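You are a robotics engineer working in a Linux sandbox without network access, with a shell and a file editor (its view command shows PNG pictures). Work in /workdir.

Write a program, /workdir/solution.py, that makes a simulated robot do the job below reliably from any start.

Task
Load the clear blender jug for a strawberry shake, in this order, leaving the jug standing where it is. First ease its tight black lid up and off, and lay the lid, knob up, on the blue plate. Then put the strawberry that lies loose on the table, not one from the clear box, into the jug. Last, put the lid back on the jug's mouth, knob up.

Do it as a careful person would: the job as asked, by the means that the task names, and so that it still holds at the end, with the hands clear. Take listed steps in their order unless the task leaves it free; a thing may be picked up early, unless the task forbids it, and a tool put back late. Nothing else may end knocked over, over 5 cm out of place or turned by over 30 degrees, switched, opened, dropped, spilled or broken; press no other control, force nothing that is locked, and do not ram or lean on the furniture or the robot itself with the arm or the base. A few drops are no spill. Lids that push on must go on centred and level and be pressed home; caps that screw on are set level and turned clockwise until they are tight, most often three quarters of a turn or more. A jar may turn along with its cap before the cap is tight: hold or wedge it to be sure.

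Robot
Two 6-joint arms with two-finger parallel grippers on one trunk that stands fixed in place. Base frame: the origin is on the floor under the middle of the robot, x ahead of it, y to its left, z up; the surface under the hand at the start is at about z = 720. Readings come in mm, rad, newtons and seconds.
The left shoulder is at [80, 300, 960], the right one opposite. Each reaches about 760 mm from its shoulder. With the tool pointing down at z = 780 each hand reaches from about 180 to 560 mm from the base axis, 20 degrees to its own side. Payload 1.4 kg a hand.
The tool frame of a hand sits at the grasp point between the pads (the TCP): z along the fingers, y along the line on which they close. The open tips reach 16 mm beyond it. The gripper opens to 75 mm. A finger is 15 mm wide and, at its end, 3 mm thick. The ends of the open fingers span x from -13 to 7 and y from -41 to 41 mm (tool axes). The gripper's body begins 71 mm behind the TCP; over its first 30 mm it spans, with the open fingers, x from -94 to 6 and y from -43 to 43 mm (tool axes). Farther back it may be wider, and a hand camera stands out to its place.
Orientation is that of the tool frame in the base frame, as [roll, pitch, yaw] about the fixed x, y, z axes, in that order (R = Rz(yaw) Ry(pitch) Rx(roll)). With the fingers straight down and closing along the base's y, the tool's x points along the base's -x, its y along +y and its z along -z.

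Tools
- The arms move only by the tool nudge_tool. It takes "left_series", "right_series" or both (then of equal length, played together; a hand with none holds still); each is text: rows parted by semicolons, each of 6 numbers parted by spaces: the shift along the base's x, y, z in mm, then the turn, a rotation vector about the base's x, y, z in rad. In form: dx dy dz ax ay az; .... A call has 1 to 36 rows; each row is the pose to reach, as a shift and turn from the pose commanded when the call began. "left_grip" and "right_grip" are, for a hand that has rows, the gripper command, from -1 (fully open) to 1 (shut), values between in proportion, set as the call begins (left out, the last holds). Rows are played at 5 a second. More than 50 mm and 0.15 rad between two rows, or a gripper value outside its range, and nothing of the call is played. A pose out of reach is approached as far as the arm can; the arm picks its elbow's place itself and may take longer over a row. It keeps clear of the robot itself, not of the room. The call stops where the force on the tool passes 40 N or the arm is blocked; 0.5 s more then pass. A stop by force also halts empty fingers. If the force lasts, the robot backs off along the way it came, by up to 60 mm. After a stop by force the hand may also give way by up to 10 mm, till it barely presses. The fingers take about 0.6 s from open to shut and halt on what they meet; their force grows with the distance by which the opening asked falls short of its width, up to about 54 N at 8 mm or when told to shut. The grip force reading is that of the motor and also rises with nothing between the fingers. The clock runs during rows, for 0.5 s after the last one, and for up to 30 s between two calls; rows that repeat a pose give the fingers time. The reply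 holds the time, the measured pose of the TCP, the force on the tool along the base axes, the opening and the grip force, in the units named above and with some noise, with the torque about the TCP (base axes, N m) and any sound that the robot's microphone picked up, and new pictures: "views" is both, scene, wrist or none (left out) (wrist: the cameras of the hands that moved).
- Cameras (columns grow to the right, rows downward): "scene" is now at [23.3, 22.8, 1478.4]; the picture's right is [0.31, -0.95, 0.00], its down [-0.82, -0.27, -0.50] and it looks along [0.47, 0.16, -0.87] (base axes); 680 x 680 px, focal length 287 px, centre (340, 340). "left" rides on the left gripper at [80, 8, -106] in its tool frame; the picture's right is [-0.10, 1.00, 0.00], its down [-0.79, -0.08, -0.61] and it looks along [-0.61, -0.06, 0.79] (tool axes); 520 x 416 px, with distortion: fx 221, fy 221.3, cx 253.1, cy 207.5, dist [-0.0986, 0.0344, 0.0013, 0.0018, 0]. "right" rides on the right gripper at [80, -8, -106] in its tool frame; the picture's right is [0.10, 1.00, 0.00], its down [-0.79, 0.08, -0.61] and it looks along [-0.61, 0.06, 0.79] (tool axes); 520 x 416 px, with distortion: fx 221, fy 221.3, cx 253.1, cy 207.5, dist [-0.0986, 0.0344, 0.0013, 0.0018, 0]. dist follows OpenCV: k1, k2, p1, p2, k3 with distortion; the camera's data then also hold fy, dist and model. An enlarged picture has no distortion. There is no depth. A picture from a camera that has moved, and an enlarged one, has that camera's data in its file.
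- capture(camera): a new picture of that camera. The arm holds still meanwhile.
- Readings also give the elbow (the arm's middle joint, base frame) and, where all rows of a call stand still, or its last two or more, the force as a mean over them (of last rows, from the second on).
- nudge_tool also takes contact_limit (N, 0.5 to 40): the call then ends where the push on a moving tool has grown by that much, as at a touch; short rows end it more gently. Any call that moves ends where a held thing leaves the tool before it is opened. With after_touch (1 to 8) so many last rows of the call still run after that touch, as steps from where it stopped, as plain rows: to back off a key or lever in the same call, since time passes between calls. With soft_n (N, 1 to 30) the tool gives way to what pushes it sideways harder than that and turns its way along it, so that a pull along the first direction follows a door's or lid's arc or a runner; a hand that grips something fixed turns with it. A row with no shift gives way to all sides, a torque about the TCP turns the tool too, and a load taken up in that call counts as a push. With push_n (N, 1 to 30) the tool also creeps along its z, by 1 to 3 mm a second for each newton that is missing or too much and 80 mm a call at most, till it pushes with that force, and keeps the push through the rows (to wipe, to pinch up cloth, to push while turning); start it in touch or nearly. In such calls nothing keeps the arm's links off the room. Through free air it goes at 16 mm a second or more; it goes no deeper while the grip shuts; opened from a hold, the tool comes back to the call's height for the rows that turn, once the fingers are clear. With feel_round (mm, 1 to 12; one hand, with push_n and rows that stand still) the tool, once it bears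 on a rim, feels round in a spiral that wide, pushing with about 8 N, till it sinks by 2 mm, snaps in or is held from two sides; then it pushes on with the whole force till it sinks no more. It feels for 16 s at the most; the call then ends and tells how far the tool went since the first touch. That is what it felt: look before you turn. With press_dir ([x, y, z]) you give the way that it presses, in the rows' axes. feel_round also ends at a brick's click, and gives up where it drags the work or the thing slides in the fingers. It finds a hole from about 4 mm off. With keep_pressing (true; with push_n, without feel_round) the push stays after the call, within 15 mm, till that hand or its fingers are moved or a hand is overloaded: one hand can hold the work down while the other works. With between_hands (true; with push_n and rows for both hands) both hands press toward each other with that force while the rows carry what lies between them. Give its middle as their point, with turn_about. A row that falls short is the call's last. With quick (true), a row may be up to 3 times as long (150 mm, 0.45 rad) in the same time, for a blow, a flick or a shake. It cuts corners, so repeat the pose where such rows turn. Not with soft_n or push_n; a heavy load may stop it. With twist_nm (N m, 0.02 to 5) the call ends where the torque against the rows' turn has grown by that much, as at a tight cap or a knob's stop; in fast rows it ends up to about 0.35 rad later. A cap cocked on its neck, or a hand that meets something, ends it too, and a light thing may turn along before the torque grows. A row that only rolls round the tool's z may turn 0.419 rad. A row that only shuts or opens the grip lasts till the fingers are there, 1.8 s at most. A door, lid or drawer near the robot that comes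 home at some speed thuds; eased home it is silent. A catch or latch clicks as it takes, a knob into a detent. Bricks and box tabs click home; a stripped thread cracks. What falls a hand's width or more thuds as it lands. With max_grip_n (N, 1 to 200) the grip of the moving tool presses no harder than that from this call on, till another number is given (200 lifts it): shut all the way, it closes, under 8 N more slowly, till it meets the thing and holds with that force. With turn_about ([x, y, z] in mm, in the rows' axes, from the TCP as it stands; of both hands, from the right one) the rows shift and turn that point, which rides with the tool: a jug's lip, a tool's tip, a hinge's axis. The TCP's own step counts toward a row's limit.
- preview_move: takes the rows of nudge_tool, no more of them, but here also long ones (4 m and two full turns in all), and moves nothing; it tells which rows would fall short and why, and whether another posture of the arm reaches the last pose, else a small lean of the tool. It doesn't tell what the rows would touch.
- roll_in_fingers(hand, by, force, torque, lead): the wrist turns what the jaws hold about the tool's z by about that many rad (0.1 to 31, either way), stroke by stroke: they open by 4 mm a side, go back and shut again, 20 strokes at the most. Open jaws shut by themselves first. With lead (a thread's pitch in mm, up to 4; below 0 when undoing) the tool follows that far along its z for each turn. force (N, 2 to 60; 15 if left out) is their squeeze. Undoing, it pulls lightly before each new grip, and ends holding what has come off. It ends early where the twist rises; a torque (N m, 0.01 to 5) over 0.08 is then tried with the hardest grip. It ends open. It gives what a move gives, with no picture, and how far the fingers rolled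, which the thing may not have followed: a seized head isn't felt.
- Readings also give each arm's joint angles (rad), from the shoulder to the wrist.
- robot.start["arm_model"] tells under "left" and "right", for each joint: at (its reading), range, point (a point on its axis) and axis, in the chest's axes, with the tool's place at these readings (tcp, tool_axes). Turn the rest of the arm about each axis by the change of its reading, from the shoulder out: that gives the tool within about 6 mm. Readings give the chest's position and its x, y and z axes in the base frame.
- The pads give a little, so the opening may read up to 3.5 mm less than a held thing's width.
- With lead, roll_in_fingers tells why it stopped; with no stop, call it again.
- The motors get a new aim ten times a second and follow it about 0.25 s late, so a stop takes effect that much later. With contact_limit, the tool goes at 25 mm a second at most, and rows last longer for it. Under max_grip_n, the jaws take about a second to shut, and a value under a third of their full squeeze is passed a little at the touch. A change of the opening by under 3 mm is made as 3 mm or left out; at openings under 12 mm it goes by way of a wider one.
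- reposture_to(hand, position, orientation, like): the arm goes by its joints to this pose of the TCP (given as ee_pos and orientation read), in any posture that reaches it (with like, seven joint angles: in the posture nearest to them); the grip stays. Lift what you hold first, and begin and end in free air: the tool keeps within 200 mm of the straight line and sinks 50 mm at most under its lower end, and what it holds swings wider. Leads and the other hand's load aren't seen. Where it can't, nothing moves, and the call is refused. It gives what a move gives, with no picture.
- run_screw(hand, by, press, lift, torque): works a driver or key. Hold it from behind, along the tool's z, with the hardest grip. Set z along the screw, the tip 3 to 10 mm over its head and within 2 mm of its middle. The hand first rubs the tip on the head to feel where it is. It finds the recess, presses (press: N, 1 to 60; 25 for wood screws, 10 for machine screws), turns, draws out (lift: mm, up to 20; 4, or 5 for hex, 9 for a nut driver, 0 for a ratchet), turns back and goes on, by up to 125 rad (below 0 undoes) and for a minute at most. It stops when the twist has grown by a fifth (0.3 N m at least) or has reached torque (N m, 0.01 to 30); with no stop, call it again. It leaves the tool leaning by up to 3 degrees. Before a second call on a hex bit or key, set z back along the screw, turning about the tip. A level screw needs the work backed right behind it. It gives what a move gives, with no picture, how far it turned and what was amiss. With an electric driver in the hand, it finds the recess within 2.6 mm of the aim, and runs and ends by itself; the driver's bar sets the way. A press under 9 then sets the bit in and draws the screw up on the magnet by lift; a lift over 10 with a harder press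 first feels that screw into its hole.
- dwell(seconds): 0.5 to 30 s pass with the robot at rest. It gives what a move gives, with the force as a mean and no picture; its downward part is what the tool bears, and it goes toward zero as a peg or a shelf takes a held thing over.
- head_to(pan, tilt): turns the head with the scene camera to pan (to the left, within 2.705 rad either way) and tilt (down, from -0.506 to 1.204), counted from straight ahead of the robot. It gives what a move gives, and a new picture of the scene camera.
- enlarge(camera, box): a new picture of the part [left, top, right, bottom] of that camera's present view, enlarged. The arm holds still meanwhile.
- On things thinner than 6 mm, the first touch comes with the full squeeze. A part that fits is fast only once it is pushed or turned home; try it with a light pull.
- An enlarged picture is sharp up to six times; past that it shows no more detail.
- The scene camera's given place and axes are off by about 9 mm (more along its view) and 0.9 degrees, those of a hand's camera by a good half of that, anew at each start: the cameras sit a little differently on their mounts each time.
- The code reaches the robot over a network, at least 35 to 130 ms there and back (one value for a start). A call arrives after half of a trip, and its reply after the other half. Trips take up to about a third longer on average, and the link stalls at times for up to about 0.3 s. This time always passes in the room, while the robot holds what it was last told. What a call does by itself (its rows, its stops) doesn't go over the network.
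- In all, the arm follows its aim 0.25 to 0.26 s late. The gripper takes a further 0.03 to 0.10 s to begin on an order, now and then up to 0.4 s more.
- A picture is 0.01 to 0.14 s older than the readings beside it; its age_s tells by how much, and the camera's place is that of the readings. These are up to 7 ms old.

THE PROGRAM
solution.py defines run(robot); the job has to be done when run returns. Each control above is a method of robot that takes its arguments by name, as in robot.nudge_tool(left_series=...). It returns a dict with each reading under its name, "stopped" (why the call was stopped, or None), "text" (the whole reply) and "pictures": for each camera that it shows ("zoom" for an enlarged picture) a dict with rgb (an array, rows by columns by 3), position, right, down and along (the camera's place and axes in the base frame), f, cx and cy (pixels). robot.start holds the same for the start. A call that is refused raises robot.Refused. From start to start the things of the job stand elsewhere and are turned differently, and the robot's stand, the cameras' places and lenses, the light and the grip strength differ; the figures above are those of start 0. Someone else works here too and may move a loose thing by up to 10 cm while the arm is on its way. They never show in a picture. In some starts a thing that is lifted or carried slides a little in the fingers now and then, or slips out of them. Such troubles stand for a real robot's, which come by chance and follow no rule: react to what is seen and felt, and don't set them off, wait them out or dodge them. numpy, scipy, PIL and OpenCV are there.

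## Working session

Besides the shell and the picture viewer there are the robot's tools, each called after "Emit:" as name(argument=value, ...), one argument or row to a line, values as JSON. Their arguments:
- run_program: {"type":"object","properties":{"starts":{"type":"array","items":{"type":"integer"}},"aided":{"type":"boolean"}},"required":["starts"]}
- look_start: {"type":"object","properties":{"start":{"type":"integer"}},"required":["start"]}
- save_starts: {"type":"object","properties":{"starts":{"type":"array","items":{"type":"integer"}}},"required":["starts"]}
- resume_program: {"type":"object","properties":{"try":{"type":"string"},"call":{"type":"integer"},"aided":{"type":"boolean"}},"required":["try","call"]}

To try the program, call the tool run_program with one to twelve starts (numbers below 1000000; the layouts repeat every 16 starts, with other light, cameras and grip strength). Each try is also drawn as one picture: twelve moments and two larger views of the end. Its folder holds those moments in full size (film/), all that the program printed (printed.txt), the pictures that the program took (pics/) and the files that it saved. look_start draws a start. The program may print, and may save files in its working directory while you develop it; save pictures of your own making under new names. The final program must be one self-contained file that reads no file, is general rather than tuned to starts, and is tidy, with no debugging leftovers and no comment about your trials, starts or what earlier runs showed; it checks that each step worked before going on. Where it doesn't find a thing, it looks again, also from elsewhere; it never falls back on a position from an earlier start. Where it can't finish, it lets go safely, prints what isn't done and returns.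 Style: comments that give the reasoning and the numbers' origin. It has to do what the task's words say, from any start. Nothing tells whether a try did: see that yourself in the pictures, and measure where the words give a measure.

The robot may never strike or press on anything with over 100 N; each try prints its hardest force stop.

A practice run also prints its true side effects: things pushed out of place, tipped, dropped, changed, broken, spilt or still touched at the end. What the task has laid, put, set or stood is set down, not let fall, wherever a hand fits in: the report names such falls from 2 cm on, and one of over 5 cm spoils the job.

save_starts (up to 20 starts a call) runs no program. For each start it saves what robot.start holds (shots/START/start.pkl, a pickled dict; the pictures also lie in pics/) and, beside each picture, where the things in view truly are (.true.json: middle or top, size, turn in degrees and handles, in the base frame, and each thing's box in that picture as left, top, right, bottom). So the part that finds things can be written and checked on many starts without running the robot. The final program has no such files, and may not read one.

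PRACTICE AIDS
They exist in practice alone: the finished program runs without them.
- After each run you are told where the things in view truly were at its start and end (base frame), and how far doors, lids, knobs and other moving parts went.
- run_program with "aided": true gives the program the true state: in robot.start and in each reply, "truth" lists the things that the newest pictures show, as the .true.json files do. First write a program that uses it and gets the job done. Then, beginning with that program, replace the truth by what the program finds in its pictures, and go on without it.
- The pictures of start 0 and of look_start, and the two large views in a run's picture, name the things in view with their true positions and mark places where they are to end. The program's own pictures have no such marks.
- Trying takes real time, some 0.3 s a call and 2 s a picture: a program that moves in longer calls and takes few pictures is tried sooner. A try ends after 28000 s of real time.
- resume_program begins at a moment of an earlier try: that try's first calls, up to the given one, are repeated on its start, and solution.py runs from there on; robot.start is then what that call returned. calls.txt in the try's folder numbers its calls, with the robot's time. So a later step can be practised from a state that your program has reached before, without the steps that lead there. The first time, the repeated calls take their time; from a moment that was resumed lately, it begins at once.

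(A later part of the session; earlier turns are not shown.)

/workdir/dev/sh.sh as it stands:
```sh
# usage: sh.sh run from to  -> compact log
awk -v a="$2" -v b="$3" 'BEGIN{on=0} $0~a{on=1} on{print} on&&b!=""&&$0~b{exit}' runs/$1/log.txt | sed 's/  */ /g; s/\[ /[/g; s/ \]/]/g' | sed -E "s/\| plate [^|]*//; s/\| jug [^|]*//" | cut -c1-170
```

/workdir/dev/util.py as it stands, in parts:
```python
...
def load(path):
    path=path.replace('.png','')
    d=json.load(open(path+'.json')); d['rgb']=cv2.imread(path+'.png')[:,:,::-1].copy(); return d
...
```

Emit:
run_program(
  starts=[17,30,20,32,33,34,35,36,37,38,39,40],
  aided=true,
)

```text
start 17: the program ran to its end; ended at 173 s after 149 calls; force stops 0; side effects: none; picture: runs/025_start17/film.png
truly, at the start (base frame, mm): blender lid middle [518.0, 47.0, 932.0], turned 112.0 degrees; side plate middle [487.0, 416.0, 730.0], turned 113.0 degrees; strawberry middle [615.0, -133.0, 742.0], turned 8.0 degrees; blender jug middle [509.0, 70.0, 823.0], turned 112.0 degrees; dough ball middle [805.0, 282.0, 753.0]; pastry board middle [800.0, 280.0, 728.0], turned -88.0 degrees
truly, at the end (base frame, mm): blender lid middle [519.0, 45.0, 932.0], turned 108.0 degrees; side plate middle [487.0, 416.0, 730.0], turned 112.0 degrees; strawberry middle [512.0, 21.0, 762.0], turned -10.0 degrees; blender jug middle [509.0, 70.0, 823.0], turned 112.0 degrees
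Done: the strawberry is in the jug and the lid is back on.

start 30: the program ran to its end; ended at 169 s after 152 calls; force stops 0; side effects: none; picture: runs/025_start30/film.png
truly, at the start (base frame, mm): blender lid middle [482.0, -12.0, 932.0], turned -93.0 degrees; side plate middle [481.0, 291.0, 730.0], turned 121.0 degrees; strawberry middle [503.0, -352.0, 742.0], turned -127.0 degrees; blender jug middle [481.0, -37.0, 823.0], turned -93.0 degrees; dough ball middle [755.0, 182.0, 753.0]; pastry board middle [750.0, 180.0, 728.0], turned -88.0 degrees
truly, at the end (base frame, mm): blender lid middle [482.0, -15.0, 932.0], turned -89.0 degrees; side plate middle [481.0, 291.0, 730.0], turned 121.0 degrees; strawberry middle [501.0, 12.0, 768.0], turned 167.0 degrees; blender jug middle [481.0, -37.0, 823.0], turned -93.0 degrees
Done: the strawberry is in the jug and the lid is back on.

start 20: the program ran to its end; ended at 191 s after 170 calls; force stops 0; side effects: none; picture: runs/025_start20/film.png
truly, at the start (base frame, mm): blender lid middle [479.0, -52.0, 932.0], turned 179.0 degrees; side plate middle [438.0, 142.0, 730.0], turned 86.0 degrees; strawberry middle [544.0, -308.0, 742.0], turned 131.0 degrees; blender jug middle [454.0, -51.0, 823.0], turned 179.0 degrees; dough ball middle [755.0, 232.0, 753.0]; pastry board middle [750.0, 230.0, 728.0], turned -88.0 degrees
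truly, at the end (base frame, mm): blender lid middle [476.0, -53.0, 932.0], turned -179.0 degrees; side plate middle [438.0, 142.0, 730.0], turned 86.0 degrees; strawberry middle [495.0, -29.0, 771.0], turned -138.0 degrees; blender jug middle [454.0, -51.0, 823.0], turned 179.0 degrees
Setback: it slipped out of the left hand
Done: the strawberry is in the jug and the lid is back on.

start 32: the program ran to its end; ended at 172 s after 145 calls; force stops 0; side effects: none; picture: runs/025_start32/film.png
truly, at the start (base frame, mm): blender lid middle [430.0, 31.0, 932.0], turned -164.0 degrees; side plate middle [382.0, 375.0, 730.0], turned -49.0 degrees; strawberry middle [461.0, -255.0, 742.0], turned -140.0 degrees; blender jug middle [406.0, 24.0, 823.0], turned -164.0 degrees; dough ball middle [705.0, 232.0, 753.0]; pastry board middle [700.0, 230.0, 728.0], turned -88.0 degrees; cooling rack middle [770.0, -160.0, 729.0], turned 0.0 degrees
truly, at the end (base frame, mm): blender lid middle [429.0, 29.0, 932.0], turned -163.0 degrees; side plate middle [382.0, 375.0, 730.0], turned -49.0 degrees; strawberry middle [444.0, 56.0, 763.0], turned 152.0 degrees; blender jug middle [406.0, 24.0, 823.0], turned -164.0 degrees
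Done: the strawberry is in the jug and the lid is back on.

start 33: the program ran to its end; ended at 172 s after 154 calls; force stops 0; side effects: strawberry broken; picture: runs/025_start33/film.png
truly, at the start (base frame, mm): blender lid middle [518.0, 47.0, 932.0], turned 112.0 degrees; side plate middle [487.0, 416.0, 730.0], turned 113.0 degrees; strawberry middle [615.0, -133.0, 742.0], turned 8.0 degrees; blender jug middle [509.0, 70.0, 823.0], turned 112.0 degrees; dough ball middle [805.0, 282.0, 753.0]; pastry board middle [800.0, 280.0, 728.0], turned -88.0 degrees
truly, at the end (base frame, mm): blender lid middle [519.0, 48.0, 932.0], turned 112.0 degrees; side plate middle [487.0, 416.0, 730.0], turned 112.0 degrees; strawberry middle [489.0, 45.0, 763.0], turned 96.0 degrees; blender jug middle [509.0, 70.0, 823.0], turned 112.0 degrees
Done: the strawberry is in the jug and the lid is back on.

start 34: the program ran to its end; ended at 163 s after 146 calls; force stops 0; side effects: none; picture: runs/025_start34/film.png
truly, at the start (base frame, mm): blender lid middle [630.0, 50.0, 932.0], turned -90.0 degrees; side plate middle [529.0, 426.0, 730.0], turned 124.0 degrees; strawberry middle [520.0, -188.0, 742.0], turned 99.0 degrees; blender jug middle [630.0, 25.0, 823.0], turned -90.0 degrees; dough ball middle [805.0, 282.0, 753.0]; pastry board middle [800.0, 280.0, 728.0], turned -88.0 degrees
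truly, at the end (base frame, mm): blender lid middle [627.0, 50.0, 932.0], turned -89.0 degrees; side plate middle [534.0, 428.0, 730.0], turned 125.0 degrees; strawberry middle [648.0, 65.0, 773.0], turned 31.0 degrees; blender jug middle [630.0, 25.0, 823.0], turned -90.0 degrees
Done: the strawberry is in the jug and the lid is back on.

start 35: the program ran to its end; ended at 162 s after 153 calls; force stops 0; side effects: none; picture: runs/025_start35/film.png
truly, at the start (base frame, mm): blender lid middle [489.0, -50.0, 932.0], turned -171.0 degrees; side plate middle [401.0, 171.0, 730.0], turned -92.0 degrees; strawberry middle [544.0, -235.0, 742.0], turned 26.0 degrees; blender jug middle [464.0, -54.0, 823.0], turned -171.0 degrees; dough ball middle [755.0, 182.0, 753.0]; pastry board middle [750.0, 180.0, 728.0], turned -88.0 degrees; glass measuring jug middle [665.0, 643.0, 779.0], turned -33.0 degrees
truly, at the end (base frame, mm): blender lid middle [487.0, -52.0, 932.0], turned -172.0 degrees; side plate middle [401.0, 171.0, 730.0], turned -91.0 degrees; strawberry middle [461.0, -46.0, 764.0], turned 76.0 degrees; blender jug middle [464.0, -54.0, 823.0], turned -171.0 degrees
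Done: the strawberry is in the jug and the lid is back on.

start 36: the program ran to its end; ended at 154 s after 142 calls; force stops 0; side effects: none; picture: runs/025_start36/film.png
truly, at the start (base frame, mm): blender lid middle [479.0, -52.0, 932.0], turned 179.0 degrees; side plate middle [438.0, 142.0, 730.0], turned 86.0 degrees; strawberry middle [544.0, -308.0, 742.0], turned 131.0 degrees; blender jug middle [454.0, -51.0, 823.0], turned 179.0 degrees; dough ball middle [755.0, 232.0, 753.0]; pastry board middle [750.0, 230.0, 728.0], turned -88.0 degrees
truly, at the end (base frame, mm): blender lid middle [477.0, -55.0, 932.0], turned 179.0 degrees; side plate middle [438.0, 142.0, 730.0], turned 86.0 degrees; strawberry middle [507.0, -56.0, 772.0], turned -155.0 degrees; blender jug middle [454.0, -52.0, 823.0], turned 179.0 degrees
Done: the strawberry is in the jug and the lid is back on.

start 37: the program ran to its end; ended at 179 s after 162 calls; force stops 0; side effects: none; picture: runs/025_start37/film.png
truly, at the start (base frame, mm): blender lid middle [580.0, 0.0, 932.0], turned -90.0 degrees; side plate middle [435.0, 322.0, 730.0], turned 54.0 degrees; strawberry middle [422.0, -108.0, 742.0], turned 147.0 degrees; blender jug middle [580.0, -25.0, 823.0], turned -90.0 degrees; dough ball middle [755.0, 232.0, 753.0]; pastry board middle [750.0, 230.0, 728.0], turned -88.0 degrees
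truly, at the end (base frame, mm): blender lid middle [578.0, -1.0, 932.0], turned -91.0 degrees; side plate middle [435.0, 322.0, 730.0], turned 54.0 degrees; strawberry middle [599.0, 26.0, 770.0], turned -133.0 degrees; blender jug middle [580.0, -25.0, 823.0], turned -90.0 degrees
Setback: it slipped out of the left hand
Done: the strawberry is in the jug and the lid is back on.

start 38: the program ran to its end; ended at 163 s after 147 calls; force stops 0; side effects: none; picture: runs/025_start38/film.png
truly, at the start (base frame, mm): blender lid middle [414.0, -43.0, 932.0], turned -27.0 degrees; side plate middle [442.0, 332.0, 730.0], turned 70.0 degrees; strawberry middle [414.0, -259.0, 742.0], turned 38.0 degrees; blender jug middle [436.0, -55.0, 823.0], turned -28.0 degrees; dough ball middle [705.0, 232.0, 753.0]; pastry board middle [700.0, 230.0, 728.0], turned -88.0 degrees; cooling rack middle [770.0, -160.0, 729.0], turned 0.0 degrees
truly, at the end (base frame, mm): blender lid middle [415.0, -44.0, 932.0], turned -28.0 degrees; side plate middle [442.0, 332.0, 730.0], turned 70.0 degrees; strawberry middle [385.0, -42.0, 763.0], turned 89.0 degrees; blender jug middle [436.0, -55.0, 823.0], turned -27.0 degrees
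Done: the strawberry is in the jug and the lid is back on.

start 39: the program ran to its end; ended at 172 s after 148 calls; force stops 0; side effects: none; picture: runs/025_start39/film.png
truly, at the start (base frame, mm): blender lid middle [476.0, 27.0, 932.0], turned -2.0 degrees; side plate middle [463.0, 307.0, 730.0], turned -32.0 degrees; strawberry middle [380.0, -167.0, 742.0], turned -34.0 degrees; blender jug middle [501.0, 26.0, 823.0], turned -2.0 degrees; dough ball middle [755.0, 232.0, 753.0]; pastry board middle [750.0, 230.0, 728.0], turned -88.0 degrees
truly, at the end (base frame, mm): blender lid middle [476.0, 26.0, 932.0], turned -1.0 degrees; side plate middle [463.0, 307.0, 730.0], turned -32.0 degrees; strawberry middle [450.0, 36.0, 762.0], turned 72.0 degrees; blender jug middle [501.0, 26.0, 823.0], turned -2.0 degrees
Done: the strawberry is in the jug and the lid is back on.

start 40: the program ran to its end; ended at 170 s after 148 calls; force stops 0; side effects: none; picture: runs/025_start40/film.png
truly, at the start (base frame, mm): blender lid middle [446.0, 7.0, 932.0], turned -176.0 degrees; side plate middle [443.0, 351.0, 730.0], turned -175.0 degrees; strawberry middle [507.0, -269.0, 742.0], turned 27.0 degrees; blender jug middle [421.0, 5.0, 823.0], turned -176.0 degrees; dough ball middle [755.0, 232.0, 753.0]; pastry board middle [750.0, 230.0, 728.0], turned -88.0 degrees
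truly, at the end (base frame, mm): blender lid middle [447.0, 6.0, 932.0], turned -175.0 degrees; side plate middle [443.0, 351.0, 730.0], turned -175.0 degrees; strawberry middle [436.0, -18.0, 764.0], turned -17.0 degrees; blender jug middle [421.0, 5.0, 823.0], turned -176.0 degrees
Done: the strawberry is in the jug and the lid is back on.
```

```bash
cd /workdir && cat > dev/pinches.py <<'E'
import pickle,glob,sys
for d in sorted(glob.glob('/workdir/runs/%s_*'%sys.argv[1])):
    L=pickle.load(open(d+'/log.pkl','rb')); out=[]
    for i,(n,k,r) in enumerate(L):
        if n=='nudge_tool' and 'right_series' in k:
            g=k.get('right_grip'); a=None if g is None else (1-g)*37.5
            if r['right_gripper_force']>0.5 or r['stopped']: out.append(('#%d %.1f>'%(i,a) if a else '')+'%.1f/%.1f'%(r['right_gripper_width'],r['right_gripper_force'])+('!' if r['stopped'] else ''))
    print(d[18:],' '.join(out))
E
python3 dev/pinches.py 025; sh dev/sh.sh 025_start33 "^plan" "^release miss"; for s in 20 37; do grep -B14 "SETBACK" runs/025_start$s/log.txt | sed 's/  */ /g; s/\[ /[/g; s/ \]/]/g' | cut -c1-170;  grep -A8 "SETBACK" runs/025_start$s/log.txt | grep capture | cut -c1-120; done
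```

```text
start17 #86 44.5>44.5/1.8 #88 43.7>44.1/3.3! 44.1/2.9 44.1/2.5 44.1/2.3 44.1/2.3 44.1/2.6 44.1/2.6 44.1/3.0 44.1/1.6
start20 #90 44.5>44.4/1.6 #92 43.7>43.8/2.9! 43.8/2.9 43.8/2.5 43.8/2.9 43.8/2.7 43.8/2.4 43.8/2.7 43.8/2.6
start30 #90 44.5>44.1/0.8 #92 43.0>43.5/1.2 #94 42.2>40.5/9.5! 40.5/9.5 40.5/8.7 40.5/9.8 40.5/9.8 40.5/9.5 40.5/9.0 40.5/9.2
start32 #88 44.5>44.4/1.4 #90 43.7>43.8/2.3! #92 42.9>42.3/6.4! 42.3/6.4 42.3/6.9 42.3/6.6 42.3/6.6 42.3/6.4 42.3/6.8 42.3/6.3
start33 #95 41.5>39.6/3.4 #97 38.5>38.6/5.9! 38.6/6.0 38.6/5.6 38.6/5.4 38.6/6.6 38.6/5.0 38.6/5.3 38.6/6.0 38.6/5.6
start34 #88 44.5>44.2/1.0 #90 43.0>42.0/3.9! 42.0/4.1 42.0/4.1 42.0/4.3 42.0/3.6 42.0/4.1 42.0/3.6 42.0/3.4
start35 #84 47.5>46.9/0.6 #88 44.5>44.2/1.3 #90 43.7>43.6/1.9! #92 42.9>43.2/2.8 43.2/3.2 43.2/2.2 43.2/3.0 43.2/2.3 43.2/3.2 43.2/2.7 43.2/3.1 43.2/2.9
start36 #83 46.0>46.0/0.6 #87 43.0>42.2/5.1! 42.2/5.1 42.2/5.2 42.2/5.4 42.2/5.5 42.2/5.4 42.2/4.8 42.2/6.0
start37 #87 44.5>44.4/1.3 #89 43.7>43.8/2.8! 43.8/2.1 43.8/1.7 43.8/2.4 43.8/1.9 43.8/2.6 43.8/2.1 43.8/2.2
start38 #86 46.0>45.9/0.6 #88 44.5>44.2/2.0 #90 43.7>43.6/2.2! #92 42.9>43.2/4.0 43.2/2.9 43.2/2.6 43.2/3.5 43.2/2.8 43.2/2.3 43.2/2.7 43.2/2.5
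start39 #90 44.5>44.2/1.0! #92 43.0>42.1/6.2! 42.3/6.7 42.3/6.3 42.3/7.0 42.3/6.1 42.3/6.3 42.3/6.4 42.3/6.5
start40 #88 44.5>44.3/1.7 #90 43.7>43.7/2.5 #92 42.9>42.6/4.8! 42.6/5.3 42.6/4.8 42.6/4.8 42.6/4.3 42.6/4.1 42.6/4.6 42.6/4.2
plan right [0.6 -0. -0.8] 1.39 [0.8 0. -0.6]
right t 76.00 pos [624.1 -142.4 973.1] by [368.3 258.8 -35.9] f [-10.1 -3.1 -3.4] w 70.00 0.10 
right t 78.20 pos [633.1 -138.6 808.8] by [6.4 1.6 -167.8] f [-7. -3.2 -0.1] w 70.00 0.00 
 #70 capture right | lid [483, 424, 746] t0 y157 | strawberry [615, -133, 742] t0 y8 
see berry [628.8 -137.4 731.9] [2.5 -2.7] 0.90
right t 79.90 pos [630.5 -137.6 783.9] by [-8.1 0.8 -32.3] f [0.3 -1.4 1.5] w 70.00 0.00 
 #72 capture right | lid [483, 424, 746] t0 y157 | strawberry [615, -133, 742] t0 y8 
see berry [627.4 -135.8 731.2] [2.3 -0.1] 0.97
miss [6.9 -1.4 53.1]
right t 81.60 pos [623.7 -136. 748.5] by [-6.9 1.4 -33.1] f [3.2 0.7 0.7] w 70.00 0.10 
 #74 capture right | lid [483, 424, 746] t0 y157 | strawberry [615, -133, 742] t0 y8 
see berry [629.5 -134.7 730.] [8.8 0.] 0.77
miss [-2. -1. 18.9]
right t 82.80 pos [622.3 -135.9 728.7] by [2. 1. -18.9] f [-1. -0.8 1.] w 70.00 0.10 
 #76 capture right | lid [483, 424, 746] t0 y157 | strawberry [615, -133, 742] t0 y8 
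see berry [633.6 -133.7 728.9] [13.2 0.1] 0.70
miss [-7.5 -1.9 0.2]
right t 83.90 pos [629.5 -133.2 727.5] by [7.5 1.9 -0.2] f [-6.5 -2.2 2.4] w 70.00 0.00 
 #78 capture right | lid [483, 424, 746] t0 y157 | strawberry [615, -133, 742] t0 y8 
see berry [631.8 -133.3 728.6] [10.5 0.1] 0.77
miss [1.5 0.4 -0.7]
right t 85.00 pos [631.1 -132.6 728.3] by [0. 0. 0.] f [-0.6 -0.5 1.8] w 67.00 0.10 
right t 86.00 pos [631.1 -132.6 727.3] by [0. 0. 0.] f [-5. -1.8 3.4] w 64.00 0.00 
right t 86.90 pos [631.6 -132.3 727.4] by [0. 0. 0.] f [-1.5 -1.8 0.4] w 61.10 0.20 
right t 87.90 pos [631.5 -132.1 726.9] by [0. 0. 0.] f [-6.1 -3.2 1.8] w 57.80 0.10 
right t 88.90 pos [631.4 -132.2 726.9] by [0. 0. 0.] f [-6. -2.4 2.1] w 54.80 0.10 
right t 90.30 pos [631.6 -132.2 726.9] by [0. 0. 0.] f [1.8 0. 0.8] w 51.80 0.00 
right t 91.30 pos [631.6 -132.1 726.8] by [0. 0. 0.] f [-4.8 -2.5 2.6] w 48.80 0.00 
right t 92.30 pos [632. -132.5 727.1] by [0. 0. 0.] f [-0.4 -0.8 1.4] w 51.80 0.10 
right t 93.50 pos [631.8 -132.4 726.9] by [0. 0. 0.] f [-3.9 -1.3 1.1] w 47.90 0.20 
right t 94.40 pos [632. -132.3 726.8] by [0. 0. 0.] f [-2.6 -1.7 1.5] w 50.80 0.10 
right t 95.40 pos [632. -132.3 726.8] by [0. 0. 0.] f [-2.9 -1.4 1.1] w 45.90 0.00 
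right t 96.40 pos [632. -132.6 726.8] by [0. 0. 0.] f [-3.6 -1. 1.7] w 48.80 0.10 
right t 98.20 pos [632.8 -132.5 726.9] by [0. 0. 0.] f [3. 0.1 0.7] w 43.90 0.00 
right t 99.20 pos [632.6 -132.2 726.7] by [0. 0. 0.] f [-2.3 -1.1 2.] w 46.90 0.00 
right t 100.40 pos [632.6 -132.1 726.6] by [0. 0. 0.] f [-2.3 -1.3 1.3] w 42.90 0.20 
right t 101.30 pos [632.6 -132.3 726.6] by [0. 0. 0.] f [-2.8 -1.7 2.1] w 45.90 0.00 
right t 102.30 pos [632.4 -132. 726.6] by [0. 0. 0.] f [-4.1 -2. 1.4] w 39.60 3.40 
right t 103.70 pos [624.6 -135.5 737.1] by [0. 0. 30.] f [5.8 2.1 -3.1] w 42.60 0.10 
right t 104.80 pos [623.2 -136.4 737.3] by [0. 0. 0.] f [0.7 0.3 -1.8] w 38.60 5.90 stopped in row 2 (right hand): the held thing left the tool; the commanded pose is now
release 10 45.00
right t 108.10 pos [627.2 -136.1 795.5] by [6.3 3.2 70.2] f [12.5 3.6 -2.9] w 38.60 6.00 
right t 108.80 pos [628.2 -133.1 807.4] by [2.3 2.9 12.] f [11. 3.2 -2.6] w 38.60 5.60 
right t 111.40 pos [632.6 -137.1 973.2] by [2.3 -7.7 166.3] f [9.5 4.5 0.8] w 38.60 5.40 
right t 114.20 pos [527.2 33.2 975.4] by [-109.6 175. -9.5] f [-11.5 -7.9 -4.7] w 38.60 6.60 
right t 114.90 pos [522.4 36.7 966.1] by [-4.2 4.7 -11.7] f [-10. -8.8 -4.1] w 38.60 5.00 
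right t 116.30 pos [521.1 40.5 941.7] by [0.6 1.2 -27.4] f [1. -0.5 1.4] w 38.60 5.30 
right t 117.80 pos [521.7 39.9 909.2] by [1.9 -2.6 -33.] f [2. 1.7 2.3] w 38.60 6.00 
right t 119.20 pos [521.9 37.8 896.9] by [1.3 -2. -10.5] f [0.5 0.4 1.5] w 38.60 5.60 
release miss [-1.1 -0.1 -1.8]
 #115 capture left | lid [436, 141, 746] t0 y-164 | plate [438, 142, 730] t0 y86 | strawberry [495, -29, 771] t33 y-138 | jug [454, -51, 823] t0 y179
near [437.2 137.4 738.4] [0.5 1.5] 0.71 miss [5.1 -1.2 4.1]
left t 129.80 pos [433.1 139.9 771.5] by [-5. 1.2 -3.8] f [-1.2 -0.1 2.3] w 74.70 0.10 
 #117 capture left | lid [436, 141, 746] t0 y-164 | plate [438, 142, 730] t0 y86 | strawberry [495, -29, 771] t33 y-138 | jug [454, -51, 823] t0 y179
near [436.3 137.8 738.2] [0.5 1.3] 0.65 miss [1.6 0. -0.1]
left t 131.60 pos [433.1 140. 771.3] by [0. 0. 0.] f [-0.4 0. 1.6] w 49.50 57.80 
 #119 capture left | lid [436, 141, 746] t0 y-164 | plate [438, 142, 730] t0 y86 | strawberry [495, -29, 771] t33 y-138 | jug [454, -51, 823] t0 y179
held [436.1 137.6 738.3] [0.5 1.2] 0.63 slid [-0.2 -0.2 0.1] [-0. -0.1]
left t 133.10 pos [428. 142. 771.9] by [-0.7 0.3 9.9] f [3.7 -2.9 -5.] w 49.50 58.00 
left t 134.30 pos [429.5 141.3 779.1] by [4.4 -1.7 9.9] f [1. -1.5 -3.4] w 49.50 58.00 
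left t 135.50 pos [430.5 141.1 787.6] by [2.9 -1. 10.] f [-0.6 0.4 -4.3] w 49.50 57.80 
left t 136.70 pos [432.6 140.7 797.6] by [1.9 -0.8 10.] f [-2.7 1. -1.] w 49.50 58.10 
left t 138.50 pos [437.3 139.1 882.4] by [0.5 -0.8 217.4] f [-0.8 -0.9 0.1] w 0.00 44.60 stopped in row 5 (left hand): the held thing left the tool; the commanded pose is
left t 139.50 pos [437.3 139. 882.5] by [0. 0. 0.] f [1. -0.9 0.] w 0.00 44.60 
SETBACK it slipped out of the left hand
  #129 capture scene | lid [440, 140, 746] t0 y-162 | plate [438, 142, 730] t0 y86 | strawberry [495, -29, 771] t33 y-13
left t 120.90 pos [426.5 321.4 780.9] by [6.6 1.3 -11.1] f [-2. 0.8 2.4] w 75.10 0.10 
 #110 capture left | lid [433, 322, 746] t0 y-57 | plate [435, 322, 730] t0 y54 | strawberry [599, 26, 770] t28 y-133 | jug [580, -25, 823] t0 y-90
near [433.3 322.3 738.] [0.6 -0.6] 0.72 miss [1.4 -0. 10.4]
left t 122.20 pos [426. 321.1 771.1] by [-1.2 0.1 -10.4] f [-1.7 0.9 0.8] w 75.10 0.00 
 #112 capture left | lid [433, 322, 746] t0 y-57 | plate [435, 322, 730] t0 y54 | strawberry [599, 26, 770] t28 y-133 | jug [580, -25, 823] t0 y-90
near [432.4 321.4 737.6] [0.7 -0.5] 0.70 miss [1.7 0.5 0.9]
left t 123.90 pos [427.4 321.3 771.7] by [0. 0. 0.] f [-1.3 0.8 2.8] w 51.00 50.70 
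 #114 capture left | lid [433, 322, 746] t0 y-57 | plate [435, 322, 730] t0 y54 | strawberry [599, 26, 770] t28 y-133 | jug [580, -25, 823] t0 y-90
held [433.6 322.1 737.4] [0.7 -0.3] 0.70 slid [1.2 0.7 -0.2] [0.1 0.1]
left t 125.30 pos [423.6 321.5 773.6] by [0.2 0.4 10.] f [-1.3 0.4 -2.9] w 51.00 51.30 
left t 126.40 pos [424.9 322.3 781.] by [4. 0.2 9.9] f [0. -0.9 -5.1] w 51.00 50.70 
left t 127.60 pos [429.6 321.9 792.4] by [2.7 -0.6 9.9] f [-0.2 -0.7 -4.2] w 51.00 51.50 
left t 129.40 pos [431.8 321.5 871.] by [-3.6 -0.8 222.6] f [-0.1 -0.5 0.] w 0.00 29.00 stopped in row 5 (left hand): the held thing left the tool; the commanded pose is 
left t 130.40 pos [431.8 321.5 871.1] by [0. 0. 0.] f [-0.4 -0.3 -0.3] w 0.00 28.30 
SETBACK it slipped out of the left hand
  #123 capture scene | lid [434, 320, 746] t0 y-56 | plate [435, 322, 730] t0 y54 | strawberry [599, 26, 770] t28 y-133 
```

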